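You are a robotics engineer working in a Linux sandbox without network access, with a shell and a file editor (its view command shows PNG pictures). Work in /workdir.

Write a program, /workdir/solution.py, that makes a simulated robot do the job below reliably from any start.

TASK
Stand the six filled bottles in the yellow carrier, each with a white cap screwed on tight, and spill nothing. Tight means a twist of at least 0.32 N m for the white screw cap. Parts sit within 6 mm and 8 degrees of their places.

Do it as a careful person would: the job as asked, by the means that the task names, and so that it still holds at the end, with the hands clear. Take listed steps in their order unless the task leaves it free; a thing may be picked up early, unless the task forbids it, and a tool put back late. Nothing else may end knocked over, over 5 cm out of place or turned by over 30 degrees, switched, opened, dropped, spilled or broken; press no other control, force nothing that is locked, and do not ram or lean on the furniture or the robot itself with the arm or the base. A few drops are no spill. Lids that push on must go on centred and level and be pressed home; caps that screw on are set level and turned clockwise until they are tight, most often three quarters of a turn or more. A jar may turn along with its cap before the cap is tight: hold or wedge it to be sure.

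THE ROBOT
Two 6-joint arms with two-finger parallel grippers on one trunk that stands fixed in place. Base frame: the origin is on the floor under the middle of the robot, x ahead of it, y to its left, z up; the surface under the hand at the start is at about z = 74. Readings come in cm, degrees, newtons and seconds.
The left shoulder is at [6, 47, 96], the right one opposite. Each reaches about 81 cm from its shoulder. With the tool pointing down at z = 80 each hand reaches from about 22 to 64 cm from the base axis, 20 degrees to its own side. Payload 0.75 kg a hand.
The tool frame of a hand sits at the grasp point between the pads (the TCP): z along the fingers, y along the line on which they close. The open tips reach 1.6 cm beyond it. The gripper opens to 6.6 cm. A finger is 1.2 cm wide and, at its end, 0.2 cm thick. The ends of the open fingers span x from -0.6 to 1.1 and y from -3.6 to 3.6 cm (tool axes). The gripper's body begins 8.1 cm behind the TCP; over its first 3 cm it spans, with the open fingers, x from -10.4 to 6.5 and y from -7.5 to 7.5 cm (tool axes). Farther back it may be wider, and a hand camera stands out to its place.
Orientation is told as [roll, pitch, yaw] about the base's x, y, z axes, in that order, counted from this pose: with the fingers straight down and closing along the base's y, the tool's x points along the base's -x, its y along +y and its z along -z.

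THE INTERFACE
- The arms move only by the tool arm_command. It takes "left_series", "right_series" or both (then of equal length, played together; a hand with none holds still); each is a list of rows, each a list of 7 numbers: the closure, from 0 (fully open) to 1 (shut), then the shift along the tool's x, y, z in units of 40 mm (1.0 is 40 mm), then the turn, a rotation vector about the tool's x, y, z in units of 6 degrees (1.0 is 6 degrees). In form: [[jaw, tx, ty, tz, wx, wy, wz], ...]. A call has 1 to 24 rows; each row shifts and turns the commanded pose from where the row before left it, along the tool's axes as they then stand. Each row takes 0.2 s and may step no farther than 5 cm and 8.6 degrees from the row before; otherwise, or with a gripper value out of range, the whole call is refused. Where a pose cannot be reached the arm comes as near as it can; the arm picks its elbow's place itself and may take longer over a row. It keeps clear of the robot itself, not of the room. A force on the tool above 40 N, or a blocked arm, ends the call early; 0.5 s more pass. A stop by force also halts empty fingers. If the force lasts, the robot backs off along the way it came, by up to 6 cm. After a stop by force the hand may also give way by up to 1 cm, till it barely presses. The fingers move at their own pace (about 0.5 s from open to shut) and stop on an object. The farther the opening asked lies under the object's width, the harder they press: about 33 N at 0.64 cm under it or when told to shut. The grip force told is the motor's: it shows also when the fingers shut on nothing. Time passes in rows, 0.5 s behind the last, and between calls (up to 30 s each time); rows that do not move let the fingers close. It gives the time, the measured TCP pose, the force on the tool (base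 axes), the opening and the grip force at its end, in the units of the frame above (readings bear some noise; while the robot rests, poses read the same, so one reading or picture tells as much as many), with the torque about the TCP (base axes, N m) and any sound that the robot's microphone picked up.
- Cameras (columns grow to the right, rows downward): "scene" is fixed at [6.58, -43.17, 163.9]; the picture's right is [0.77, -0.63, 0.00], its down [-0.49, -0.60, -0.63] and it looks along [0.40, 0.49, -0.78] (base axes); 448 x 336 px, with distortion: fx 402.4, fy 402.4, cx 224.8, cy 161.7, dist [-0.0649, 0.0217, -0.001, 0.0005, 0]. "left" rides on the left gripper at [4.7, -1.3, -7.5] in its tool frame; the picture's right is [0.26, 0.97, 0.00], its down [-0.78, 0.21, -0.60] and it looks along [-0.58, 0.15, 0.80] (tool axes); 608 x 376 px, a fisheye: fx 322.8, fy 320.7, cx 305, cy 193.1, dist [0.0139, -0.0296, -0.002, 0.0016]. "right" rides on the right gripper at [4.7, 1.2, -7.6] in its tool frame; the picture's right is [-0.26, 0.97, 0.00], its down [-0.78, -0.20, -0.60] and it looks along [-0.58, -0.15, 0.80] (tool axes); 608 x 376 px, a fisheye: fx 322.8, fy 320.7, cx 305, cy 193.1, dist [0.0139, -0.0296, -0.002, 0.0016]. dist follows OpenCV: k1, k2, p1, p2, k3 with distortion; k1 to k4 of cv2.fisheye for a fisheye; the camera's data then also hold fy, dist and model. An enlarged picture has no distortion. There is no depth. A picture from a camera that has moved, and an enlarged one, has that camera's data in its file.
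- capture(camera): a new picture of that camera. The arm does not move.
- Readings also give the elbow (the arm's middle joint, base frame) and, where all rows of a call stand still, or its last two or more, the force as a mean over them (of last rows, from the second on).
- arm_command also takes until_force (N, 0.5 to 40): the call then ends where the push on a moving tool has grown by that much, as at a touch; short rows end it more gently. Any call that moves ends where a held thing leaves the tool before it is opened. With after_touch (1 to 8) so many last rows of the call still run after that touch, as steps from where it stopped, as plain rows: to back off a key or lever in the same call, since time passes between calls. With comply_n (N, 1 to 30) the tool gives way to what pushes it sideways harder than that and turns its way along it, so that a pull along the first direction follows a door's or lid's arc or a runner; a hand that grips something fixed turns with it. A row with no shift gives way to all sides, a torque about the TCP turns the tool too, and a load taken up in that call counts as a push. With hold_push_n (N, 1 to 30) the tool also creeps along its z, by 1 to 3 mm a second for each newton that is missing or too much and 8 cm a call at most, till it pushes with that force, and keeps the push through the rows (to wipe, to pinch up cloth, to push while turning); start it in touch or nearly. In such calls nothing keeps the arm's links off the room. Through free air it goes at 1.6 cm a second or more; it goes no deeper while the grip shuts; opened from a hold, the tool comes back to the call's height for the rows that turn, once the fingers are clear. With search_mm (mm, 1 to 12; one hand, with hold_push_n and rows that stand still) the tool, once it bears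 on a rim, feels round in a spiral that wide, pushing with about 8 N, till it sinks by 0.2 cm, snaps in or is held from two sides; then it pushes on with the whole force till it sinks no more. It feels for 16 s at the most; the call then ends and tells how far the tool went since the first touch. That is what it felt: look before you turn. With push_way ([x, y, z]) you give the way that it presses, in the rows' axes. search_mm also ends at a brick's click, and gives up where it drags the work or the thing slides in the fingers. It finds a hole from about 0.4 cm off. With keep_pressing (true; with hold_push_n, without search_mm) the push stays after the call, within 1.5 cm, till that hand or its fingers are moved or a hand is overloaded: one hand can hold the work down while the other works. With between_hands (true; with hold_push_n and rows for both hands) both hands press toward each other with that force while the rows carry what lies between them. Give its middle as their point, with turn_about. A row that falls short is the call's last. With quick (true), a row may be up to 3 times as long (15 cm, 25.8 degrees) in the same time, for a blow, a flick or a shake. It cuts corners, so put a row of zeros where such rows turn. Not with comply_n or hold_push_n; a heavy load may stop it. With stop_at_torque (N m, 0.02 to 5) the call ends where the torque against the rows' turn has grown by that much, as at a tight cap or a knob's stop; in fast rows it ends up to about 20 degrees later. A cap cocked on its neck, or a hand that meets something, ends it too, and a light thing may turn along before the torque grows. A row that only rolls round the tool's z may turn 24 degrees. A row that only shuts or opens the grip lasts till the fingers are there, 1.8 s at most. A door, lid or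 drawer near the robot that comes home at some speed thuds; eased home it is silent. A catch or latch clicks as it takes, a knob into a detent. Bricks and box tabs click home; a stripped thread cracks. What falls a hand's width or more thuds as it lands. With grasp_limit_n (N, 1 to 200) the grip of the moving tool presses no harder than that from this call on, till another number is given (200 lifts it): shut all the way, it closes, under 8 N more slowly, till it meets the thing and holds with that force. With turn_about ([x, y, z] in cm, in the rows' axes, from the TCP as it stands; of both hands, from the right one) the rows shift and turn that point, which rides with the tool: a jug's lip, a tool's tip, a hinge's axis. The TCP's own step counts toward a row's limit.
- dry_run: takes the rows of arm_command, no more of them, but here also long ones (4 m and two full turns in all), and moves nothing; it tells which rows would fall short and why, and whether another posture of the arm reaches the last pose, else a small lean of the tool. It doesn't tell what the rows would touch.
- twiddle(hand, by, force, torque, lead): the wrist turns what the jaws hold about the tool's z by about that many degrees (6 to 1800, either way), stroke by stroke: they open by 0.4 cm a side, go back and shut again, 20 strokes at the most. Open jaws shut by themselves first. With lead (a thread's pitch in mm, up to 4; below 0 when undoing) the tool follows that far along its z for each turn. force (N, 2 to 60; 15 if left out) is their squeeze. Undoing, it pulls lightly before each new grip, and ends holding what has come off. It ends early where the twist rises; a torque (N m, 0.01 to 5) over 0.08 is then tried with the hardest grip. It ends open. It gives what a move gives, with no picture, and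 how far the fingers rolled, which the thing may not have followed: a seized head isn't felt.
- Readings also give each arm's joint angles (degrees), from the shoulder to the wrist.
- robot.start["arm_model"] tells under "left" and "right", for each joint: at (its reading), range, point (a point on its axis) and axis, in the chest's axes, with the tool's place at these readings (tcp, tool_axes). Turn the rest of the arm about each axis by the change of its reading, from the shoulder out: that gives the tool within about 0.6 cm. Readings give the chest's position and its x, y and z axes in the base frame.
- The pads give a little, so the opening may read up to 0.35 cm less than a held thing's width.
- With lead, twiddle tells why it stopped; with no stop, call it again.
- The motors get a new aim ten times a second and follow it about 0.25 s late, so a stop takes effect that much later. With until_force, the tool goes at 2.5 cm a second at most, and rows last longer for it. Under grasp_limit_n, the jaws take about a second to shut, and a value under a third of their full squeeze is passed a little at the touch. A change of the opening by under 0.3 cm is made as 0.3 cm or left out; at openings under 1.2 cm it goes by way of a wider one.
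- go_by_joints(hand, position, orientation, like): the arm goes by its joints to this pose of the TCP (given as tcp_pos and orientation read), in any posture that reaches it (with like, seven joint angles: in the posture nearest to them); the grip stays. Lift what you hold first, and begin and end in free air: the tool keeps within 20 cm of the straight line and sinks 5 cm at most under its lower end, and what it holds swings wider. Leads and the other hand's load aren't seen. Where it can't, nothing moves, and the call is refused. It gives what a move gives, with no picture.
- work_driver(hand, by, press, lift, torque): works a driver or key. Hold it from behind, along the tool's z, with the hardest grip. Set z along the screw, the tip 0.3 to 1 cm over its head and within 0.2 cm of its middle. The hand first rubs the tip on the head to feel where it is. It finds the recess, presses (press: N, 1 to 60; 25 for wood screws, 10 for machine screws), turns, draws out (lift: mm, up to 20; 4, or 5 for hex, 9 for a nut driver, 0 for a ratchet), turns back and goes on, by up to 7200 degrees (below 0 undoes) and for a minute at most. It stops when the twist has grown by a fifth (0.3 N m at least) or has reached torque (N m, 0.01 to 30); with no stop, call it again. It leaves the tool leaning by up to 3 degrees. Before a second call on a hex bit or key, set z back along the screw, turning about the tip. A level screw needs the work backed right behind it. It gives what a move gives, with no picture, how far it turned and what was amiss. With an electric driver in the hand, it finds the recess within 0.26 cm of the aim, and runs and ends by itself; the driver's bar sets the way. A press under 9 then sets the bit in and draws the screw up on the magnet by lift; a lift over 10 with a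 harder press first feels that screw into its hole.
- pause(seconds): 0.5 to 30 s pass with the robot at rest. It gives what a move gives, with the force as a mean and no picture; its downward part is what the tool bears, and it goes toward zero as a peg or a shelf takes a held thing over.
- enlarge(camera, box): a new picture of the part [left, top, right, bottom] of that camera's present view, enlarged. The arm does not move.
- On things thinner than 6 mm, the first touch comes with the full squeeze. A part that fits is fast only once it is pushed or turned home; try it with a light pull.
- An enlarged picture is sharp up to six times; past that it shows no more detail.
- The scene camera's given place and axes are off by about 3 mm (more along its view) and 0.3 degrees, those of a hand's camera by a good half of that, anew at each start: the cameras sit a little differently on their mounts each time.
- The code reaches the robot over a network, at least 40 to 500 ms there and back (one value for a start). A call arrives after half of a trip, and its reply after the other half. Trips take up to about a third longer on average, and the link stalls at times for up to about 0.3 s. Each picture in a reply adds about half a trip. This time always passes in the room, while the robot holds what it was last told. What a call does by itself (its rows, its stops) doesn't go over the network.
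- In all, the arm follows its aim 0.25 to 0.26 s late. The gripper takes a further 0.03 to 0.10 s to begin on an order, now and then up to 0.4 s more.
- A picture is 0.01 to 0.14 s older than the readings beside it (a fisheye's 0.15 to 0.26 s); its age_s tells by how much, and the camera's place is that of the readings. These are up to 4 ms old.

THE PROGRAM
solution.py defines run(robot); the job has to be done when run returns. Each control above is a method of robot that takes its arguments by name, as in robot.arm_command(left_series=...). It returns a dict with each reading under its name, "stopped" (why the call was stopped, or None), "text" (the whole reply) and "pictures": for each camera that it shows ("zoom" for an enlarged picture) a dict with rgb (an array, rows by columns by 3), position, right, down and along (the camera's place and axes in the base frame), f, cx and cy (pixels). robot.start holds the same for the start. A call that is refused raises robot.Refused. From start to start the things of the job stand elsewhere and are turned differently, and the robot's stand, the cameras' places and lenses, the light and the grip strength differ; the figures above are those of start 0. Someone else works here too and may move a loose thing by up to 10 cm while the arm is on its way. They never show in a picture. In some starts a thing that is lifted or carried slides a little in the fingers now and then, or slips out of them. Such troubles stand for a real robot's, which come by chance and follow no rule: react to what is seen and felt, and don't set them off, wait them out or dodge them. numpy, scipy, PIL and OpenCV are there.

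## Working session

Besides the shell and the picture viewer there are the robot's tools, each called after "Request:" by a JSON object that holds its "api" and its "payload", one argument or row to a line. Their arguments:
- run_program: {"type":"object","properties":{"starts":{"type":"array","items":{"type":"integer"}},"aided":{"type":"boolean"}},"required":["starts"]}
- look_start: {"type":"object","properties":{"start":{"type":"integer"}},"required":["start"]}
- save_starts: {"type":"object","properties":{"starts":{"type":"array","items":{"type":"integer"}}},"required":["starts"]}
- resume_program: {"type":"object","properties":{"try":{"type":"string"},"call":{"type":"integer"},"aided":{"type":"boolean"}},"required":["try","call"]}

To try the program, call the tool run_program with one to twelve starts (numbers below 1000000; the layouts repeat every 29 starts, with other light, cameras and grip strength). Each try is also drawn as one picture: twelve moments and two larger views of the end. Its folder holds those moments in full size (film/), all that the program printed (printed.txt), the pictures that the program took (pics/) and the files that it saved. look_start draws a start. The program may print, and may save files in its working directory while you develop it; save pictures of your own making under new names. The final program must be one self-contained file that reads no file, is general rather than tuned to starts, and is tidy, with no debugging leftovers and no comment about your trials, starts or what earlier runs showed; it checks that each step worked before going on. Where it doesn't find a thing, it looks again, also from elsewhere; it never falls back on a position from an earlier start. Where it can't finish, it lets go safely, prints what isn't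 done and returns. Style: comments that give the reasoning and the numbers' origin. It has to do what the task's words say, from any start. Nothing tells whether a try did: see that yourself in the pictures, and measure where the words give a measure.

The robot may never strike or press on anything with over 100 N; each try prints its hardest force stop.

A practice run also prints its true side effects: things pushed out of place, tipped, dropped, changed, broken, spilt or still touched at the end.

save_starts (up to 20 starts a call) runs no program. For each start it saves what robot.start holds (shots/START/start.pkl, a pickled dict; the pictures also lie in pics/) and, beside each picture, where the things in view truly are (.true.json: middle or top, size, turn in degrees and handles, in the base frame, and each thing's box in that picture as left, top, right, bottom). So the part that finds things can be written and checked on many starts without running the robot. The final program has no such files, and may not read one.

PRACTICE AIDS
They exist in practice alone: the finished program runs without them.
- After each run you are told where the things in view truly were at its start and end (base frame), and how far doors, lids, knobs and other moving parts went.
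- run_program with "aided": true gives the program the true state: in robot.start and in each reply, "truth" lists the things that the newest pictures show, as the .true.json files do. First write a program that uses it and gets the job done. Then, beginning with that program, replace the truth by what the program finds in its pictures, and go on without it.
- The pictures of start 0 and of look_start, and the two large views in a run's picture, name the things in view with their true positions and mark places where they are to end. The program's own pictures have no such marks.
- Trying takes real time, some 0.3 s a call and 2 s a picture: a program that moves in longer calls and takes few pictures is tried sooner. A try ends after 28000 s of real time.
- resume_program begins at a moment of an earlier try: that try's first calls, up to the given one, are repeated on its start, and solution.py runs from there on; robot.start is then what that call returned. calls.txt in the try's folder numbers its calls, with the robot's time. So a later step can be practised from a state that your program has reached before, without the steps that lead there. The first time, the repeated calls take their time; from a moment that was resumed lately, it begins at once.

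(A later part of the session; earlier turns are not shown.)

```bash
cd /workdir; for s in 4 6 7 10; do echo "== $s"; grep -E "TROUBLE|>> (carry|take_cap|put_cap|hold)" runs/018_start$s/log.txt | grep -vE "TROUBLE (step|stow|cap_bottle)" | sed -E 's/^ *[0-9.]+ //; s/  +/ /g; s/>> //; s/\[ /[/g; s/ 98\.[49]\]/]/g; s/ 7[56]\.[34]\]/]/g; s/ 97\.4\]/T]/; s/stopped: stopped in//; s/; the comm.*//' | cut -c1-110 | tr '\n' ';' | cut -c1-1500; echo; done
```

```text
== 4
#72 carry [45. 5.3] [43.3 13.9];#90 take_cap [35.5 -3.1];#103 hold [43.3 13.9];#160 carry [43.7 13.3] [58. -6.3];#188 carry [43.3 -40.1] [36.9 -18.7];#208 take_cap [34.3 -34.];#221 hold [36.9 -18.7];#271 carry [37.5 -18.5] [58. -13.6];#317 carry [52.6 -31.7] [36.9 -18.7];#334 take_cap [42.8 -32.7];#346 hold [36.9 -18.7];#393 carry [37.1 -18.3] [58.2 -20.9];#422 carry [59.3 3.9] [36.8 -10.5];#447 take_cap [40.9 -26.4];#461 hold [36.8 -10.5];#511 carry [37.3 -10.9] [50.9 -6.2];#557 take_cap [35.8 13.1];#571 put_cap [35.1 1.5];#606 carry [59. 12.9] [43.3 13.9];#622 take_cap [35.2 1.3];#635 hold [43.3 13.9];#690 carry [43.8 14.2] [50.9 -20.8];#712 TROUBLE aim_at_cell the left hand cannot look at [51. -21. 86.];#718 TROUBLE carry the right arm was  row 7 (left hand): the arm was blocked (hand on the other arm);#794 take_cap [42.4 -4.4];#805 put_cap [35.1 -4.5];#892 carry [56.4 -40.6] [39. -20.7];#910 take_cap [35.4 -4.4];#925 hold [39. -20.7];#976 carry [39.6 -20.5] [51. -13.5];

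== 6
#72 take_cap [31.5 -3.];#85 hold [35.7 12.9];#140 carry [36. 12.9] [53.7 -6.1];#171 take_cap [39.1 -10.7];#182 put_cap [34.1 0.7];#193 carry [51.1 -30.6] [37.2 -9.6];#211 take_cap [38.1 -23.8];#224 hold [37.2 -9.6];#271 carry [37.4 -9.4] [53.7 -13.5];#318 carry [51.8 13.7] [38.8 10.7];#334 take_cap [34. 0.7];#350 hold [38.8 10.7];#401 carry [39.2 10.2] [53.8 -20.7];#430 carry [35.5 -37.8] [34. -23.6];#448 take_cap [30.2 -10.5];#461 TROUBLE survey the right arm was  row 7 (right hand): the arm was blocked (hand on the other arm);#481 put_cap [30.9 -41.4];#492 carry [34.4 -23.2] [37.4 -7.5];#510 take_cap [30.9 -17.4];#524 hold [37.4 -7.5];#579 carry [37.2 -7.5] [46.4 -6.2];#625 carry [48.8 -40.1] [34. -23.6];#641 take_cap [32.8 -41.2];#648 TROUBLE take_cap the cap is not where it was;#672 take_cap [37.9 -39.9];#685 hold [34.3 -23.6];#732 carry [34.2 -23.8] [46.5 -13.5];#754 take_cap [42.6 1.1];#768 put_cap [47.9 15.8];#803 carry [63.2 15.6T] [36.5 8.9];#826 take_cap [48. 15.8];#839 hold [36.5 8.9];#887 carry [37.6 9.4] [36.3 6.8];#904 carry [36.3 6.8] [46.5 -20.8];

== 7
#72 carry [42.6 22.] [42.1 19.2];#90 take_cap [28.3 15.3];#104 hold [42.1 19.2];#157 carry [42.1 19.2] [48. 3.1];#189 carry [49.3 13.3] [44.3 15.1];#207 take_cap [35.7 22.7];#220 hold [44.3 15.1];#271 carry [44.4 15.] [48. -11.6];#310 TROUBLE carry the left arm was  row 10 (left hand): the arm was blocked;#386 carry [36.1 -24.7] [37.7 -19.4];#404 take_cap [26.5 -25.1];#416 hold [37.7 -19.4];#463 carry [38.1 -19.2] [49.5 -2.6];#562 carry [45.6 -21.2] [42.1 -19.4];#581 take_cap [28. -19.1];#594 hold [42.1 -19.4];#647 carry [42.7 -19.4] [49.7 -9.9];#671 carry [46.5 -31.2] [26.9 -25.5];#689 take_cap [33.6 -12.7];#702 hold [26.9 -25.5];#748 carry [27.3 -25.6] [42.4 -2.7];#849 take_cap [53.9 -20.2];#860 put_cap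 [27.3 -3.2];#867 TROUBLE put_cap the right arm was  row 4 (right hand): the force on the tool passed its limit at 51 N (th;#945 put_cap [25.1 -33.4];#1034 carry [53.5 26.5] [26.9 -1.1];#1052 take_cap [25.8 -33.5];#1064 hold [26.9 -1.1];#1067 TROUBLE hold the bottle is not where it was;#1147 put_cap [37.8 -33.4];

== 10
#75 carry [48.4 16.7] [45.6 16.7];#92 take_cap [40.6 1.6];#109 hold [45.6 16.7];#160 carry [45.8 16.5] [58.2 -1.3];#186 carry [46.9 -34.4] [37.1 -7.7];#204 take_cap [45.4 -26.2];#216 hold [37.1 -7.7];#269 carry [37.5 -7.6] [58.2 -8.7];#323 carry [60.7 -24.4] [41.5 -19.9];#341 take_cap [53.9 -24.6];#353 hold [41.5 -19.9];#402 carry [42. -19.5] [58.3 -16.];#429 take_cap [35. 15.9];#441 put_cap [35.3 4.3];#452 take_cap [36.3 -15.];#463 put_cap [35.3 2.3];#474 take_cap [39.7 13.2];#487 put_cap [35.3 4.3];#578 carry [58.2 20.8] [45.6 16.7];#596 take_cap [36.4 4.5];#603 TROUBLE take_cap the cap is not where it was;#683 take_cap [35.8 1.4];#700 hold [45.8 16.6];#748 TROUBLE set_cap the cap does not go onto the neck;#833 TROUBLE survey the left arm was  row 8 (left hand): the held thing left the tool;#913 take_cap [35.7 5.3];#928 hold [45.9 16.7];#979 carry [45.7 16.6] [51. -1.4];
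```

```bash
cd /workdir; ls; ls dev dev/src; wc -l dev/src/*.py; cat dev/build.sh dev/mk.sh dev/sh.sh; cat dev/src/a_head.py dev/src/b_arm.py
```

```text
dev
pics
runs
shots
solution.py
start0
dev:
a.png
b.png
build.sh
cal0.py
cal_1.pkl
cal_10.pkl
cal_13.pkl
cal_2.pkl
cal_22.pkl
cal_3.pkl
cal_4.pkl
cal_7.pkl
cal_8.pkl
cals.py
core0.py
core1.py
d1.py
e0.py
e1.py
e2.py
e3.py
e4.py
e5.py
e6.py
gen1.py
k0.py
lg.py
lib0.py
m0.png
m1.png
m2.png
mk.sh
mont.py
p1.py
p2.py
p3.py
prof.npy
prog.py
sh.sh
src
src_v1
t1.py
t2.py
t3.py
t4.py
t5.py
t6.py
t7.py
t8.py
true0.pkl
true15.pkl
true18.pkl
true19.pkl
u1.py
x1.py
x2.py
x3.py
x4.py
x5.py
x6.py
x7.py
x8.py
z_dev.py

dev/src:
a_head.py
b_arm.py
c_vision.py
d_find.py
e_plan.py
f_job.py
   96 dev/src/a_head.py
  255 dev/src/b_arm.py
  315 dev/src/c_vision.py
   98 dev/src/d_find.py
  307 dev/src/e_plan.py
  484 dev/src/f_job.py
 1555 total
#!/bin/bash
cd /workdir; cat dev/src/[a-y]_*.py > dev/prog.py
#!/bin/bash
# usage: mk.sh "python lines to append"
cd /workdir; bash dev/build.sh; cat dev/prog.py dev/z_dev.py > solution.py; echo "$1" >> solution.py; python -m pyflakes solution.py 2>/dev/null | head; python -c "import ast;ast.parse(open('solution.py').read())"
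#!/bin/bash
# sh.sh run from to : compact log
awk -v a=$2 -v b=$3 '{n=substr($2,2)+0; if(n>=a&&n<=b)print}' /workdir/runs/$1/log.txt | sed -E 's/\.follow\.send//; s/_run_module_as_main.//; s/ .{2}stops so far: [0-9]+.{2}$//; s/  +/ /g; s/\[ /[/g; s/ 0\. 0\. 0\. \]/]/g; s/; the commanded pose is now the measured one//; s/ [0-9]+s$//' | cut -c1-${4:-230}
"""Cap six filled bottles and stand them in the yellow carrier.

A cap can only be screwed on with the tool upright, and an upright tool does not reach as far as
the carrier. So each bottle is carried by its neck to a free spot in front of the carrier. There
one hand holds its waist while the other screws a cap on, and then it is lifted into a cell.

The joint readings are off by several degrees, so both arms are first calibrated on pictures of
the carrier. Every step is planned from what the cameras show and is checked afterwards; after a
step that went wrong the table is surveyed anew and the job goes on from what is found.

Units: cm, degrees, newtons, in the base frame unless a comment says otherwise.
"""
from collections import namedtuple
from itertools import permutations, product

import cv2
import numpy as np
from scipy.interpolate import PchipInterpolator
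from scipy.ndimage import map_coordinates
from scipy.sparse.csgraph import dijkstra
from scipy.spatial.transform import Rotation

X, Y, Z = np.eye(3)

# The things, as measured. Heights on a bottle count from its foot.
TABLE = 74.0
BOARD_SIZE = np.array([31.0, 62.0, 1.0])
BOARD_TOP = TABLE + BOARD_SIZE[2]
CARRIER_SIZE = np.array([14.9, 22.2, 9.2])
CELL_PITCH = 7.3
CELL_FLOOR = 0.5
BOTTLE_HEIGHT = 23.4
BOTTLE_RADIUS = 3.25
WAIST_HEIGHT = 13.8
CAP_RADIUS = 1.53
CAP_HEIGHT = 1.35
CAP_RISE = 0.35         # of a tight cap's top over the mouth


class Trouble(Exception):
    """A step did not work out, or cannot be done as things stand."""


# ---------------------------------------------------------------------------------- geometry

def turn(axis, degrees):
    """Rotation matrices about the x, y or z axis (0, 1, 2)."""
    angle = np.radians(degrees)
    i, j = (axis + 1) % 3, (axis + 2) % 3
    matrix = np.zeros(np.shape(angle) + (3, 3))
    matrix[..., axis, axis] = 1
    matrix[..., i, i] = matrix[..., j, j] = np.cos(angle)
    matrix[..., j, i] = np.sin(angle)
    matrix[..., i, j] = -np.sin(angle)
    return matrix


def rotation(vector):
    return Rotation.from_rotvec(vector, degrees=True).as_matrix()


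def rotation_vector(matrix):
    return Rotation.from_matrix(matrix).as_rotvec(degrees=True)


def inverse(matrix):
    return np.swapaxes(matrix, -1, -2)


def length(vectors):
    return np.linalg.norm(vectors, axis=-1)


def unit(vectors):
    return vectors / np.maximum(length(vectors), 1e-9)[..., None]


def bearing(vector):
    return np.degrees(np.arctan2(vector[..., 1], vector[..., 0]))


def between(start, end, steps):
    """Evenly spaced values from one step after start up to end."""
    start, end = np.asarray(start, float), np.asarray(end, float)
    return start + np.multiply.outer(np.arange(1, steps + 1) / steps, end - start)


def grid(*ranges):
    return np.stack(np.meshgrid(*ranges, indexing='ij'), -1).reshape(-1, len(ranges))


def tool_axes(azimuth, dip=90.0):
    """The tool pointing along azimuth and dip below the level, its fingers closing level."""
    return turn(2, azimuth) @ turn(1, 90.0 + np.asarray(dip))


# -------------------------------------------------------------------------------------- arms

# Links and joint ranges as in robot.start["arm_model"], without its third joint, which is fixed.
SHOULDER = np.array([6.0, 47.0, 0.0])
UPPER_ARM = np.array([5.955, 0.0, 30.0])
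FOREARM = 30.0
HAND = 19.97
JOINT_LOW = np.array([-175.0, -104, 2, -175, -105, -175])
JOINT_HIGH = np.array([175.0, 70, 178, 175, 126, 175])
FULL_GAP = 6.6
# Raised and off to the arm's own side, where it is out of the other arm's way.
PARKED = np.array([15.0, -25, 85, 0, 100, 15])

# A joint rests short of its command by its friction, on the side it came from, and sags under
# the arm's weight (degrees, from commands against readings).
FRICTION = np.array([0.14, 0.66, 0.28, 0.12, 0.13, 0.12])
SAG = np.array([0.0, 0.9, 0.3, 0.0, 0.0, 0.0])
# A full bottle adds about 1.2 degrees to the sag. Leaning farther out than LIFTING_LIMIT, the
# shoulder still bears that load but is too weak to lift it, however far its command runs ahead.
MOST_LEAD = 2.0
LIFTING_LIMIT = 26.0

# What the calibration may correct: six joint zeros, the shoulder's place, the camera's place and
# its turn. The spreads follow the errors that the robot's description admits to.
CALIBRATION_SPREAD = np.array([2.0, 1.5, 1.5, 4, 3, 3] + [0.7] * 3 + [0.18] * 3 + [0.2] * 3)


def camera_pose(picture):
    left, _, right = np.linalg.svd(np.array([picture[k] for k in ('right', 'down', 'along')], float).T)
    return np.array(picture['position'], float), left @ right


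def usable(joints):
    """Inside the joint ranges, and neither stretched out nor with the wrist near straight."""
    low = np.maximum(JOINT_LOW + 4, [-180, -180, 24, -180, 16, -180])
    return ((joints > low) & (joints < JOINT_HIGH - 4)).all(-1)


class Link:
    """The robot's controls, and the newest of its readings."""

    def __init__(self, robot):
        self.robot, self.readings = robot, dict(robot.start)

    def call(self, control, **arguments):
        try:
            reply = getattr(self.robot, control)(**arguments)
        except self.robot.Refused as refusal:
            raise Trouble(f'{control} was refused: {refusal}') from None
        self.readings.update(reply)
        return reply


class Arm:
    """Kinematics and motion of one arm. Joints are always given as the motors read them."""

    def __init__(self, link, name):
        self.link, self.name = link, name
        self.sign = 1 if name == 'right' else -1
        self.shoulder = np.array(link.readings['chest position']) + SHOULDER * [1, -self.sign, 1]
        self.calibration = np.zeros(15)
        self.jaw = 0.0
        self.came_from = np.zeros(6)
        self.command = None     # the joints last commanded, kept track of while there is a load
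        position, axes = self.told_pose()
        eye, eye_axes = camera_pose(link.readings['pictures'][name])
        self.eye, self.eye_axes = axes.T @ (eye - position), axes.T @ eye_axes

    def chain(self, joints, true=True):
        """TCP, tool axes, elbow and wrist: where they truly are, or where the robot believes."""
        q = joints + true * self.calibration[:6]
        axes = turn(2, self.sign * q[..., 0]) @ turn(1, q[..., 1])
        elbow = self.shoulder + true * self.calibration[6:9] + axes @ UPPER_ARM
        axes = axes @ turn(1, q[..., 2])
        wrist = elbow + FOREARM * axes[..., 2]
        axes = axes @ turn(2, self.sign * q[..., 3]) @ turn(1, q[..., 4]) @ turn(2, self.sign * q[..., 5])
        return wrist + HAND * axes[..., 2], axes, elbow, wrist

    def solve(self, position, axes, true=True):
        """The joints for a tool pose, elbow up and wrist bent forward; NaN if out of reach."""
        wrist = position - HAND * axes[..., 2] - self.shoulder - true * self.calibration[6:9]
        upper, crank = length(UPPER_ARM), np.arctan2(UPPER_ARM[0], UPPER_ARM[2])
        with np.errstate(invalid='ignore'):
            bend = np.arccos((length(wrist) ** 2 - upper ** 2 - FOREARM ** 2) / (2 * upper * FOREARM))
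        q2 = np.degrees(np.arctan2(length(wrist[..., :2]), wrist[..., 2]) - crank
                        - np.arctan2(FOREARM * np.sin(bend), upper + FOREARM * np.cos(bend)))
        q3 = np.degrees(bend + crank)
        rest = inverse(turn(2, bearing(wrist)) @ turn(1, q2 + q3)) @ axes
        q5 = np.degrees(np.arccos(np.clip(rest[..., 2, 2], -1, 1)))
        q4, q6 = bearing(rest[..., 2]), bearing(rest[..., 2, :] * [-1, 1, 1])
        joints = np.stack([self.sign * bearing(wrist), q2, q3, self.sign * q4, q5, self.sign * q6], -1)
        return joints - true * self.calibration[:6]

    def camera(self, joints):
        position, axes = self.chain(joints)[:2]
        return (position + axes @ (self.eye + self.calibration[9:12]),
                axes @ rotation(self.calibration[12:]) @ self.eye_axes)

    def aimed_at(self, eye, target, roll=0.0):
        """The joints that put the camera at eye with target in the gap between the open fingers."""
        along = unit(np.asarray(target, float) - eye)
        right = unit(np.cross(Z, along))
        # That gap lies 11 degrees above the middle of the picture; a held cap fills it up to 17.
        axes = np.stack([right, np.cross(along, right), along], -1) @ turn(2, roll)
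        axes = axes @ turn(0, -25.0 if self.holding else -11.0) @ self.eye_axes.T
        return self.solve(eye - axes @ self.eye, axes)

    def reading(self, what):
        return np.array(self.link.readings[f'{self.name}_{what}'], float)

    def told_pose(self):
        axes = Rotation.from_euler('xyz', self.reading('orientation'), degrees=True).as_matrix()
        return self.reading('tcp_pos'), axes @ np.diag([-1.0, 1, -1])

    @property
    def joints(self):
        """The pose is told more finely than the joints are, so they are worked out from it."""
        coarse = np.delete(self.reading('joint angles'), 2)
        fine = self.solve(*self.told_pose(), true=False)
        return fine if np.abs(fine - coarse).max() < 0.5 else coarse

    @property
    def gap(self):
        return float(self.reading('finger_gap'))

    @property
    def holding(self):
        return self.jaw == 1 and self.gap > 2

    def pose(self):
        return self.chain(self.joints)[:2]

    def send(self, rows, **options):
        """Play rows (without the jaw) and tell why they were stopped, if they were."""
        self.command = None
        for first in range(0, len(rows), 24):
            series = [[self.jaw] + [float(v) for v in row] for row in rows[first:first + 24]]
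            stopped = self.link.call('arm_command', **{self.name + '_series': series}, **options)['stopped']
            if stopped:
                return stopped
        return None

    def follow(self, path):
        """Go through these joints, one row each, starting from where the arm has really got to.

        Whatever lead the command has over the arm now is carried along, which makes up for loads.
        A joint that turns back must first cross its friction band, which is added here.
        """
        goal = self.joints
        unloaded = goal + self.came_from * FRICTION - SAG
        commands = [unloaded if self.command is None else self.command]
        lead = np.clip(commands[0] - unloaded, -MOST_LEAD, MOST_LEAD)
        for joints in path:
            moves = np.abs(joints - goal) > 0.04
            self.came_from = np.where(moves, np.sign(joints - goal), self.came_from)
            goal = np.where(moves, joints, goal)
            commands.append(goal + self.came_from * FRICTION - SAG + lead)
        position, axes = self.chain(np.array(commands), true=False)[:2]
        shifts = np.einsum('nji,nj->ni', axes[:-1], np.diff(position, axis=0))
        turns = rotation_vector(inverse(axes[:-1]) @ axes[1:])
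        rows = []
        for shift, spin in zip(shifts, turns):
            parts = int(max(length(shift) / 4.8, length(spin) / 8.4)) + 1   # a row's limits
            rows += [np.r_[shift / 4, spin / 6] / parts] * parts
        stopped = self.send(rows)
        if stopped:
            raise Trouble(f'the {self.name} arm was stopped: {stopped}')
        if self.holding:
            self.command = commands[-1]

    def glide(self, *stations, step=4.0):
        """Go from station to station by the joints, at most step cm or twice as many degrees a row."""
        path, start = [], self.joints
        for joints in stations:
            position, axes = self.chain(np.vstack([start, between(start, joints, 12)]))[:2]
            turns = length(rotation_vector(inverse(axes[:-1]) @ axes[1:]))
            far = max(12 * length(np.diff(position, axis=0)).max(), 6 * turns.max(), np.abs(joints - start).max() / 3)
            if far > 0.1:
                path += [*between(start, joints, int(far / step) + 1), joints]   # a rest keeps the corner
            start = joints
        if path:
            self.follow(path)

    def straight(self, position, axes, step):
        """The joints along a straight line from here to a tool pose, step cm apart."""
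        here, here_axes = self.pose()
        spin = rotation_vector(here_axes.T @ axes)
        steps = int(max(length(position - here), length(spin) / 3) / step) + 1
        path = self.solve(between(here, position, steps), here_axes @ rotation(between(0 * spin, spin, steps)))
        if not ((path > JOINT_LOW) & (path < JOINT_HIGH)).all():
            raise Trouble(f'the {self.name} arm does not reach {np.round(position, 1)}')
        return path

    def line(self, position, axes, step=1.5):
        self.follow(self.straight(position, axes, step))

    def settle(self, position, axes, across=0.15, upward=0.2, point=(0, 0, 0)):
        """Correct the pose until point (tool frame) is that near to where it belongs."""
        for _ in range(6):
            here, here_axes = self.pose()
            error = here - position + (here_axes - axes) @ point
            tilt = length(rotation_vector(here_axes @ axes.T))
            if length(error[:2]) < across and abs(error[2]) < upward and tilt < 0.9:
                return
            self.line(position, axes)

    def rest(self, rows=1, **options):
        self.send(np.zeros((rows, 6)), **options)

    def open(self, gap=FULL_GAP):
        self.jaw = 1 - gap / FULL_GAP
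        self.rest()

    def shut(self, force):
        self.jaw = 1.0
        self.rest(2, grasp_limit_n=force)


def box_points(low, high, spacing=1.8):
    """Points on the faces of a box."""
    points = grid(*[np.linspace(a, b, int((b - a) / spacing) + 2) for a, b in zip(low, high)])
    return points[(np.isclose(points, low) | np.isclose(points, high)).any(1)]


# The hand in the tool frame, from the robot's description and from pictures of it.
# A finger's sections: z, its extent in x, and how thick it is.
FINGER_SECTIONS = np.array([(1.6, -0.4, 0.85, 0.25), (0.8, -0.6, 1.0, 0.5), (0, -0.8, 1.1, 0.8),
                            (-1, -1.3, 1.4, 1.3), (-2, -1.8, 1.8, 1.8), (-3.2, -2.3, 2.3, 2.2),
                            (-4.5, -2.8, 2.8, 2.5), (-6, -2.8, 2.8, 2.5), (-7.5, -2.8, 2.8, 2.5)])
HAND_BODY = np.vstack([box_points((-3.2, -7.5, -10.3), (3.2, 7.5, -8.1), 2.3),      # rail
                       box_points((-11.2, -2.3, -14.3), (-3.3, 2.3, -10.0), 2.4),   # motor
                       box_points((4.5, -2.6, -9.5), (6.7, 2.6, -7.3), 2.3)])       # camera
LINK_RADIUS = 4.5


def finger_points(gap, side):
    return np.array([[(x, side * (gap / 2 + y), z) for x in (low, (low + high) / 2, high) for y in (0, thick)]
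                     for z, low, high, thick in FINGER_SECTIONS])


def body(arm, joints, gap):
    """Hand and forearm as balls: their middles and radii. The fingers' points come first."""
    position, axes, elbow, wrist = arm.chain(joints)
    hand = np.vstack([finger_points(gap, -1).reshape(-1, 3), finger_points(gap, 1).reshape(-1, 3), HAND_BODY])
    links = np.concatenate([between(position - 11 * axes[..., 2], wrist, 3), between(wrist, elbow, 7)])
    return (np.concatenate([position[..., None, :] + hand @ inverse(axes), np.moveaxis(links, 0, -2)], -2),
            np.r_[np.zeros(len(hand)), np.full(len(links), LINK_RADIUS)])


def room_between(arm, joints, other):
    """How far an arm at these joints stays from the other arm as that stands now."""
    (points, radii), (others, other_radii) = body(arm, joints, arm.gap), body(other, other.joints, other.gap)
    return (length(points[:, None] - others) - radii[:, None] - other_radii).min()
```

```bash
cd /workdir; cat dev/src/c_vision.py dev/src/d_find.py
```

```text
# ------------------------------------------------------------------------------------ seeing

RING = turn(2, np.arange(0, 360, 4.0))[:, :, 0]


class View:
    """A hand camera's picture. Its pose follows the arm's calibration as that is refined."""

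    def __init__(self, arm, picture):
        self.arm, self.picture = arm, picture
        eye, eye_axes = camera_pose(picture)
        axes = eye_axes @ arm.eye_axes.T
        self.joints = arm.solve(eye - axes @ arm.eye, axes, true=False)
        self.update()

        rgb = cv2.GaussianBlur(picture['rgb'].astype(np.float32), (0, 0), 0.8)
        top, bottom = rgb.max(2), rgb.min(2)
        grey = rgb[(top - bottom < 0.3 * top) & (top > 40) & (top < 235)]
        # Most of the room is grey, which gives the colour cast and the exposure: grey becomes 1.
        r, g, b = cv2.split(rgb / (grey.mean(0) if len(grey) else np.float32(128)))
        self.layers = {
            'blue': b - r,
            'not blue': r - b,
            'yellow': (r + g) / 2 - b,
            'white': np.minimum(r, b),
            'dark': -g,
            'is blue': ((b - r > 0.15 * (b + r) + 0.03) & (g - r > 0.3 * (b - r))).astype(np.float32),
            'is yellow': ((b < 0.42 * r) & (g > 0.6 * r) & (g < 0.98 * r) & (r > 0.25)).astype(np.float32),
        }
        self.hidden = np.zeros(r.shape, np.uint8)

    def hide_hands(self, other):
        """Leave out what the fingers, a cap between them and the other arm cover."""
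        arm = self.arm
        parts = [np.vstack(pair) for side in (-1, 1) for finger in [finger_points(arm.gap, side)]
                 for pair in zip(finger[:-1], finger[1:])]
        if arm.holding:
            parts.append(np.vstack([1.7 * RING + z * Z for z in (0.3, 2.0)]))
        for part in parts:
            pixels = self.pixels((part - arm.eye) @ arm.eye_axes).astype(np.int32)
            cv2.fillConvexPoly(self.hidden, cv2.convexHull(pixels), 1)
        self.hidden = cv2.dilate(self.hidden, np.ones((9, 9), np.uint8))
        points, radii = body(other, other.joints, other.gap)
        sizes = self.picture['f'] * np.maximum(radii, 1.7) / length(points - self.eye)
        for pixel, size in zip(self.project(points).astype(int), sizes.astype(int)):
            cv2.circle(self.hidden, pixel.tolist(), int(size), 1, -1)

    def update(self):
        self.eye, self.axes = self.arm.camera(self.joints)

    def pixels(self, points):
        """Pixels of points in the camera's frame, by OpenCV's fisheye model."""
        picture = self.picture
        off_axis = np.maximum(length(points[..., :2]), 1e-9)
        angle = np.minimum(np.arctan2(off_axis, points[..., 2]), 1.5)
        radius = angle * np.polyval(list(picture['dist'][::-1]) + [1], angle ** 2)
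        return (points[..., :2] * (radius / off_axis)[..., None] * [picture['f'], picture['fy']]
                + [picture['cx'], picture['cy']])

    def project(self, points):
        return self.pixels((points - self.eye) @ self.axes)

    def sample(self, layer, pixels):
        """A layer's values; NaN outside the picture and behind the fingers."""
        where = [pixels[..., 1], pixels[..., 0]]
        values = map_coordinates(self.layers[layer], where, order=1, cval=np.nan)
        return np.where(map_coordinates(self.hidden, where, order=0, cval=1), np.nan, values)


def mean_seen(values, axis=-1):
    """The mean of the values that are not NaN, and the share of those."""
    seen = np.isfinite(values)
    return np.where(seen, values, 0).sum(axis) / np.maximum(seen.sum(axis), 1), seen.mean(axis)


class Box:
    """An upright box with its origin in the middle of its underside."""

    def __init__(self, size, layer, contrast, corner):
        self.corners = grid([-0.5, 0.5], [-0.5, 0.5], [0, 1]) * size
        self.layer, self.contrast, self.corner = layer, contrast, corner

    def outline(self, eye):
        """Points on the outline seen from eye, and outward normals (all in the box's frame)."""
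        middle = self.corners.mean(0)
        rays = self.corners - eye
        along = unit(middle - eye)
        across = unit(np.cross(along, X + 0.3 * Y))
        flat = np.c_[rays @ across, rays @ np.cross(along, across)] / (rays @ along)[:, None]
        hull = self.corners[cv2.convexHull(flat.astype(np.float32), returnPoints=False)[:, 0]]
        points, normals = [], []
        for a, b in zip(hull, np.roll(hull, -1, 0)):
            normal = unit(np.cross(b - a, a - eye))
            for distance in np.arange(self.corner, length(b - a) - self.corner, 0.5):
                points.append(a + distance * unit(b - a))
                normals.append(normal * np.sign(normal @ (a - middle)))
        return np.array(points), np.array(normals)


class Round:
    """A body of revolution about z, given by its (radius, height) profile from the bottom up."""

    def __init__(self, profile, layer, contrast):
        self.profile, self.layer, self.contrast = profile, layer, contrast
        step = np.diff(profile, axis=0)
        slope = np.degrees(np.arctan2(-step[:, 0], step[:, 1]))   # of the normal, above the level
        rings = []
        for i, (a, b) in enumerate(zip(profile[:-1], profile[1:])):
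            rings += [(*point, slope[i]) for point in between(a, b, int(length(b - a) / 0.25) + 1)]
            if i + 1 < len(slope):                                # a fan of normals at each corner
                rings += [(*b, s) for s in np.arange(slope[i] + 4, slope[i + 1], 4)]
        rings = np.array([ring for ring in rings if abs(ring[2]) < 89])
        spin = turn(2, np.arange(0, 360, 4.0))
        tilt = np.radians(rings[:, 2])
        self.points = inverse(spin @ np.array([rings[:, 0], 0 * tilt, rings[:, 1]])).reshape(-1, 3)
        self.normals = inverse(spin @ np.array([np.cos(tilt), 0 * tilt, np.sin(tilt)])).reshape(-1, 3)

    def outline(self, eye):
        """The points where rays from eye graze the body and meet no other part of it."""
        grazing = np.abs((unit(self.points - eye) * self.normals).sum(1)) < 0.04
        points, normals = self.points[grazing], self.normals[grazing]
        rays = points - eye
        share = (self.profile[:, 1] - eye[2]) / np.where(np.abs(rays[:, 2:]) < 1e-6, 1e-6, rays[:, 2:])
        passes = length(eye[:2] + share[..., None] * rays[:, None, :2]) - self.profile[:, 0]
        free = passes.min(1) > -0.03
        return points[free], normals[free]


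class Bore:
    """The hole in an open neck, with the origin at the mouth. Through it the blue wall is not seen."""
    layer, contrast = 'not blue', 0.1
    radius, depth = 1.05, 2.4

    def outline(self, eye):
        """The part of either end's rim that shows through the other end."""
        normals, heights = np.vstack([RING, RING]), np.repeat([0, -self.depth], len(RING))
        points = self.radius * normals + heights[:, None] * Z
        crossing = eye + (points - eye) * ((heights[::-1] - eye[2]) / (heights - eye[2]))[:, None]
        shows = length(crossing[:, :2]) < self.radius
        return points[shows], normals[shows]


def bottle_profile():
    """The bottle's outline as measured in side views, with the origin at its mouth."""
    height, radius = np.array([(0, 2.3), (0.3, 2.9), (1.1, 3.24), (8.5, 3.24), (10.5, 3.1), (12, 2.8),
                               (13.6, 2.6), (15.2, 2.8), (17.7, 3.2), (19.2, 2.95), (20.3, 2.3),
                               (21.3, 1.35)]).T
    heights = np.linspace(0, height[-1], 72)
    body = np.c_[PchipInterpolator(height, radius)(heights), heights]
    neck = [(1.33, 21.78), (1.6, 21.8), (1.6, 21.96), (1.35, 21.98), (1.35, 23.2), (1.28, BOTTLE_HEIGHT),
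            (0, BOTTLE_HEIGHT)]
    return np.vstack([(0, 0), body, neck]) - [0, BOTTLE_HEIGHT]


def cap_profile(low, high):
    return np.array([(0, low), (CAP_RADIUS, low), (CAP_RADIUS, high), (0, high)])


# Each shape names the layer in which it stands out, and the least step there that is its edge.
CARRIER = Box(CARRIER_SIZE, 'yellow', 0.08, corner=0.5)
BOARD = Box(BOARD_SIZE, 'dark', 0.08, corner=2.5)
BOTTLE = Round(bottle_profile(), 'blue', 0.06)
CAPPED_BOTTLE = Round(bottle_profile()[:-4], 'blue', 0.06)
BORE = Bore()
# A cap's side may be lit or in shade, so only its top is used; the origin is the top's middle.
CAP = Round(cap_profile(-0.04, 0), 'white', 0.1)
SCREWED_CAP = Round(cap_profile(CAP_RISE - 0.04, CAP_RISE), 'white', 0.1)   # from the mouth
HELD_CAP = Round(cap_profile(-CAP_HEIGHT, 0), 'white', 0.06)


def placed(pose, points):
    """Points of a thing in the base frame; a pose is a position and a rotation vector."""
    return pose[:3] + points @ rotation(pose[3:]).T


def outline_in(view, shape, pose):
    """A thing's outline in a picture: its points about 3 pixels apart, their pixels and normals."""
    points, normals = shape.outline((view.eye - pose[:3]) @ rotation(pose[3:]))
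    pixels = view.project(placed(pose, points))
    keep = np.unique((pixels // 3).astype(int) @ [1, 10000], return_index=True)[1]
    outward = unit(view.project(placed(pose, points[keep] + 0.01 * normals[keep])) - pixels[keep])
    return points[keep], pixels[keep], outward


class Edges:
    """The edges that a picture shows within reach pixels of a thing's expected outline."""

    def __init__(self, view, shape, pose, reach):
        self.view, self.pose = view, pose
        points, pixels, outward = outline_in(view, shape, pose)
        offsets = np.arange(-reach - 1.5, reach + 1.6, 0.5)
        profile = view.sample(shape.layer, pixels[:, None] + outward[:, None] * offsets[:, None])
        self.visible = np.isfinite(profile[:, len(offsets) // 2]).sum()
        steps, offsets = np.nan_to_num(profile[:, :-4] - profile[:, 4:]), offsets[2:-2]
        best = 1 + (steps * (1 - 0.3 * (offsets / reach) ** 2))[:, 1:-1].argmax(1)
        before, peak, after = (steps[np.arange(len(best)), best + i] for i in (-1, 0, 1))
        found = (peak > shape.contrast) & (peak > np.maximum(before, after)) & (before * after != 0)
        offset = offsets[best] + 0.25 * (before - after) / np.minimum(before - 2 * peak + after, -1e-6)
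        self.points, self.outward = points[found], outward[found]
        self.pixels = (pixels + outward * offset[:, None])[found]

    def misses(self):
        return ((self.view.project(placed(self.pose, self.points)) - self.pixels) * self.outward).sum(1)

    def support(self):
        """The share of the visible outline that has an edge within a pixel or half a millimetre."""
        pixel_size = length(self.pose[:3] - self.view.eye) / self.view.picture['f']
        return (np.abs(self.misses()) < max(1.0, 0.07 / pixel_size)).sum() / max(self.visible, 25)


def adjust(unknowns, misses, scale):
    """Gauss-Newton steps, in place, that heed misses the less the farther they lie beyond scale.

    unknowns lists (values, expected values, spreads); a spread of 0 keeps that value as it is.
    """
    free = [(values, i, expected[i], spread[i]) for values, expected, spread in unknowns
            for i in np.flatnonzero(spread)]
    now, slopes = misses(), []
    for values, i, _, _ in free:
        values[i] += 1e-3
        slopes.append((misses() - now) / 1e-3)
        values[i] -= 1e-3
    slopes = np.array(slopes)
    firmness = np.array([spread ** -2.0 for _, _, _, spread in free])
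    strayed = np.array([values[i] - expected for values, i, expected, _ in free])
    step = np.zeros(len(free))
    for _ in range(8):
        weighted = slopes / (1 + ((now + step @ slopes) / scale) ** 2) / max(scale, 1.0) ** 2
        step = np.linalg.solve(weighted @ slopes.T + np.diag(firmness), -weighted @ now - firmness * strayed)
    for (values, i, _, _), change in zip(free, step):
        values[i] += change


def fit(views, shapes, expected, spread, reaches=(8, 5, 3, 2.5), start=None):
    """The pose at which a thing's outlines lie on the pictures' edges, and each view's support."""
    pose = np.array(expected if start is None else start, float)
    for reach in reaches:
        edges = [Edges(view, shape, pose, reach) for view in views for shape in shapes]
        adjust([(pose, expected, np.array(spread))], lambda: np.concatenate([e.misses() for e in edges]),
               max(0.5, reach / 4))
    return pose, np.array([e.support() for e in edges]).reshape(len(views), -1).mean(1)


def search(views, shape, layer, poses, depth):
    """Of many level poses, the one whose outline has most of layer depth cm inside, least outside."""
    scores = np.zeros(len(poses))
    for view, yaw in product(views, np.unique(poses[:, 5])):
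        chosen, axes = poses[:, 5] == yaw, turn(2, yaw)
        points, normals = shape.outline((view.eye - poses[:, :3].mean(0)) @ axes)
        every = slice(None, None, len(points) // 50 + 1)
        inside, outside = (view.sample(layer, view.project(
            poses[chosen, None, :3] + (points + side * depth * normals)[every] @ axes.T)) for side in (-1, 1))
        scores[chosen] += np.clip(np.nan_to_num(inside - outside), -1, 1).mean(1)
    return poses[scores.argmax()]


def poses_around(pose, reach, step, yaws=(0,)):
    shifts = np.arange(-reach, reach + step / 2, step)
    return pose + grid(shifts, shifts, [0], [0], [0], yaws)


def spot_carrier(views):
    """Roughly where the carrier is: the place whose surroundings are yellow in most pictures."""
    places = grid(np.arange(25, 71, 1.5), np.arange(-40, 41, 1.5), [BOARD_TOP])
    inside = grid([-5, 0, 5], [-8, -4, 0, 4, 8], [3, 7])
    score = sum(np.nan_to_num(view.sample('is yellow', view.project(places[:, None] + inside))).mean(1)
                for view in views)
    if score.max() < 0.4:
        return None
    return np.r_[places[score > 0.9 * score.max()].mean(0), 0, 0, 0]


def carrier_shift(view, carrier):
    """By how many pixels the carrier stands off its expected place in a picture."""
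    shape = np.zeros(view.hidden.shape, np.uint8)
    cv2.fillConvexPoly(shape, cv2.convexHull(outline_in(view, CARRIER, carrier)[1].astype(np.int32)), 1)
    pattern = 2.0 * shape - cv2.dilate(shape, np.ones((15, 15), np.uint8))
    reach = 90                              # 16 degrees: twice the readings' worst error
    match = cv2.matchTemplate(np.pad(view.layers['is yellow'], reach), pattern.astype(np.float32), cv2.TM_CCORR)
    return np.array(cv2.minMaxLoc(match)[3]) - reach


def calibrate(arms, views, carrier):
    """Fit both arms' errors, the carrier's pose and the board's to all pictures at once."""
    def renewed(misses):
        for view in views:
            view.update()
        return np.concatenate([miss() for miss in misses])

    def refine(things, reaches):
        for reach in reaches:
            edges = [Edges(view, shape, pose, reach) for view in views for shape, pose in things]
            adjust(errors + [(pose, pose.copy(), level) for _, pose in things],
                   lambda: renewed([e.misses for e in edges]), max(0.4, reach / 5))
            renewed([list])
        return np.array([e.support() for e in edges]).reshape(len(views), -1)

    errors = [(arm.calibration, np.zeros(15), CALIBRATION_SPREAD) for arm in arms]
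    level = np.array([10.0, 10, 0, 0, 0, 10])
    middle = CARRIER_SIZE * Z / 2
    for scale in (25, 10, 5):
        seen = [view.project(carrier[:3] + middle) + carrier_shift(view, carrier) for view in views]
        adjust(errors + [(carrier, carrier.copy(), level)], lambda: renewed(
            [lambda: np.ravel([v.project(carrier[:3] + middle) - s for v, s in zip(views, seen)])]), scale)
        renewed([list])
        carrier = search(views, CARRIER, 'is yellow', poses_around(
            carrier * [1, 1, 1, 1, 1, 0], 2, 1, np.arange(-90, 90, 7.5)), 1.0)
    refine([(CARRIER, carrier)], (16, 11, 7, 4))
    board = search(views[::2], BOARD, 'dark', poses_around(
        carrier * [1, 1, 0, 0, 0, 0] + [0, 0, TABLE, 0, 0, 0], 18, 1.5, np.arange(-20, 21, 5)), 1.2)
    board = fit(views, [BOARD], board, level, (12, 7, 4))[0]
    support = refine([(CARRIER, carrier), (BOARD, board)], (3, 2.5))
    return carrier, board, support[:, 0]


def box_distance(points, pose, size):
    """Signed distance to a level box that stands at pose; on the plan only, for 2-D points."""
    n = points.shape[-1]
    beyond = np.abs((points - (pose[:3] + size * Z / 2)[:n]) @ turn(2, pose[5])[:n, :n]) - size[:n] / 2
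    return length(np.maximum(beyond, 0)) + np.minimum(beyond.max(-1), 0)


def ground(places, board):
    """The height of the board or the table under these places."""
    return np.where(box_distance(places[..., :2], board, BOARD_SIZE) < 0, BOARD_TOP, TABLE)


def peaks(places, scores, least, apart):
    """The best-scoring places, no two of them nearer than apart."""
    found = []
    for place in np.array(places)[np.argsort(-np.array(scores))][:np.sum(np.greater(scores, least))]:
        if all(length(place[:2] - other[:2]) > apart for other in found):
            found.append(place)
    return found


def upright(position):
    return np.r_[position, 0, 0, 0]


def blueness(views, mouths):
    """Which share of a bottle at each of these places is blue, and how many pictures' worth saw it."""
    heights = np.arange(2, 20.1, 2.25) - BOTTLE_HEIGHT
    blue = seen = 0
    for view in views:
        across = unit(np.cross(Z, mouths - view.eye))[:, None, None] * np.array([-2.0, 0, 2])[:, None]
        pixels = view.project(mouths[:, None, None] + heights[:, None, None] * Z + across)
        visible = view.sample('is yellow', pixels) < 0.5     # what the carrier hides tells nothing
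        blue += np.where(visible, view.sample('is blue', pixels), 0).mean((1, 2))
        seen += visible.mean((1, 2))
    return blue / np.maximum(seen, 1e-6), seen


def whiteness(views, tops):
    """How surely there is a white disc at each of these places: up to 0.25 if many pictures agree."""
    ring = turn(2, np.arange(0, 360, 45))[:, :, 0]
    contrasts = []
    for view in views:
        middle = view.project(tops[:, None] + 0.85 * ring)
        inside = view.sample('white', middle).min(1)
        outside = np.sort(view.sample('white', view.project(tops[:, None] + 2.3 * ring)))[:, 5]
        covered = (view.sample('is blue', middle) + view.sample('is yellow', middle)).max(1) > 0.5
        contrasts.append(np.where(covered, np.nan, (inside - outside) / (inside + outside + 1e-6)))
    contrast, share = mean_seen(np.clip(contrasts, -0.05, 0.25), 0)
    return contrast * share / (share + 1.5 / len(views))


def find_standing(views, shape, height, guesses, least, apart):
    """Fit things of this height at the guesses; keep those that two pictures bear out.

    Near the board's edge a thing may stand on either level, so both are tried.
    """
    found, scores = [], []
    for guess, level in product(guesses, (TABLE, BOARD_TOP)):
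        pose, support = fit(views, [shape], upright([*guess[:2], level + height]), [2, 2, 0, 0, 0, 0], (6, 4, 2.5))
        found.append(pose[:3])
        scores.append(support.mean() if np.sort(support)[-2] > least else 0)
    return peaks(found, scores, 0, apart)


def find_things(views, carrier, board, bottles, caps):
    """The mouths of the bottles outside the carrier and the tops of the loose caps.

    Where such things were last seen is tried too, besides the places that the pictures suggest.
    """
    def places(step, height, room):
        plan = grid(np.arange(board[0] - 19, board[0] + 26, step), np.arange(-54, 54, step))
        plan = plan[box_distance(plan, carrier, CARRIER_SIZE) > room]
        return np.c_[plan, ground(plan, board) + height]

    mouths = places(1.0, BOTTLE_HEIGHT, 2.0)
    blue, seen = blueness(views, mouths)
    bottles = bottles + peaks(mouths, blue * np.minimum(seen / 1.5, 1), 0.75, 4.0)[:12]
    tops = places(0.5, CAP_HEIGHT, 1.0)
    caps = caps + peaks(tops, whiteness(views, tops), 0.02, 2.8)[:12]
    return (find_standing(views, BOTTLE, BOTTLE_HEIGHT, bottles, 0.3, 5.8),
            find_standing(views, CAP, CAP_HEIGHT, caps, 0.5, 2.8))


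def has_cap(views, mouth):
    """Whether two pictures show a cap's top over this mouth, and few show a bare blue neck."""
    pose, support = fit(views, [SCREWED_CAP], upright(mouth), [0.4, 0.4, 0.15, 0, 0, 0], (6, 4, 2.5))
    bare = mean_seen(np.concatenate([view.sample('is blue', view.project(pose[:3] + 0.5 * RING)) for view in views]))[0]
    return np.sort(support)[-2] > 0.5 and bare < 0.4


def find_carrier(views, last):
    """The carrier where it was, or wherever near there it fits the pictures better."""
    moved = search(views, CARRIER, 'is yellow', poses_around(last, 11, 1, np.arange(-30, 31, 10)), 1.0)
    fits = [fit(views, [CARRIER], guess, [2, 2, 0, 0, 0, 5]) for guess in (last, moved)]
    return max(fits, key=lambda found: found[1].mean())[0]
```

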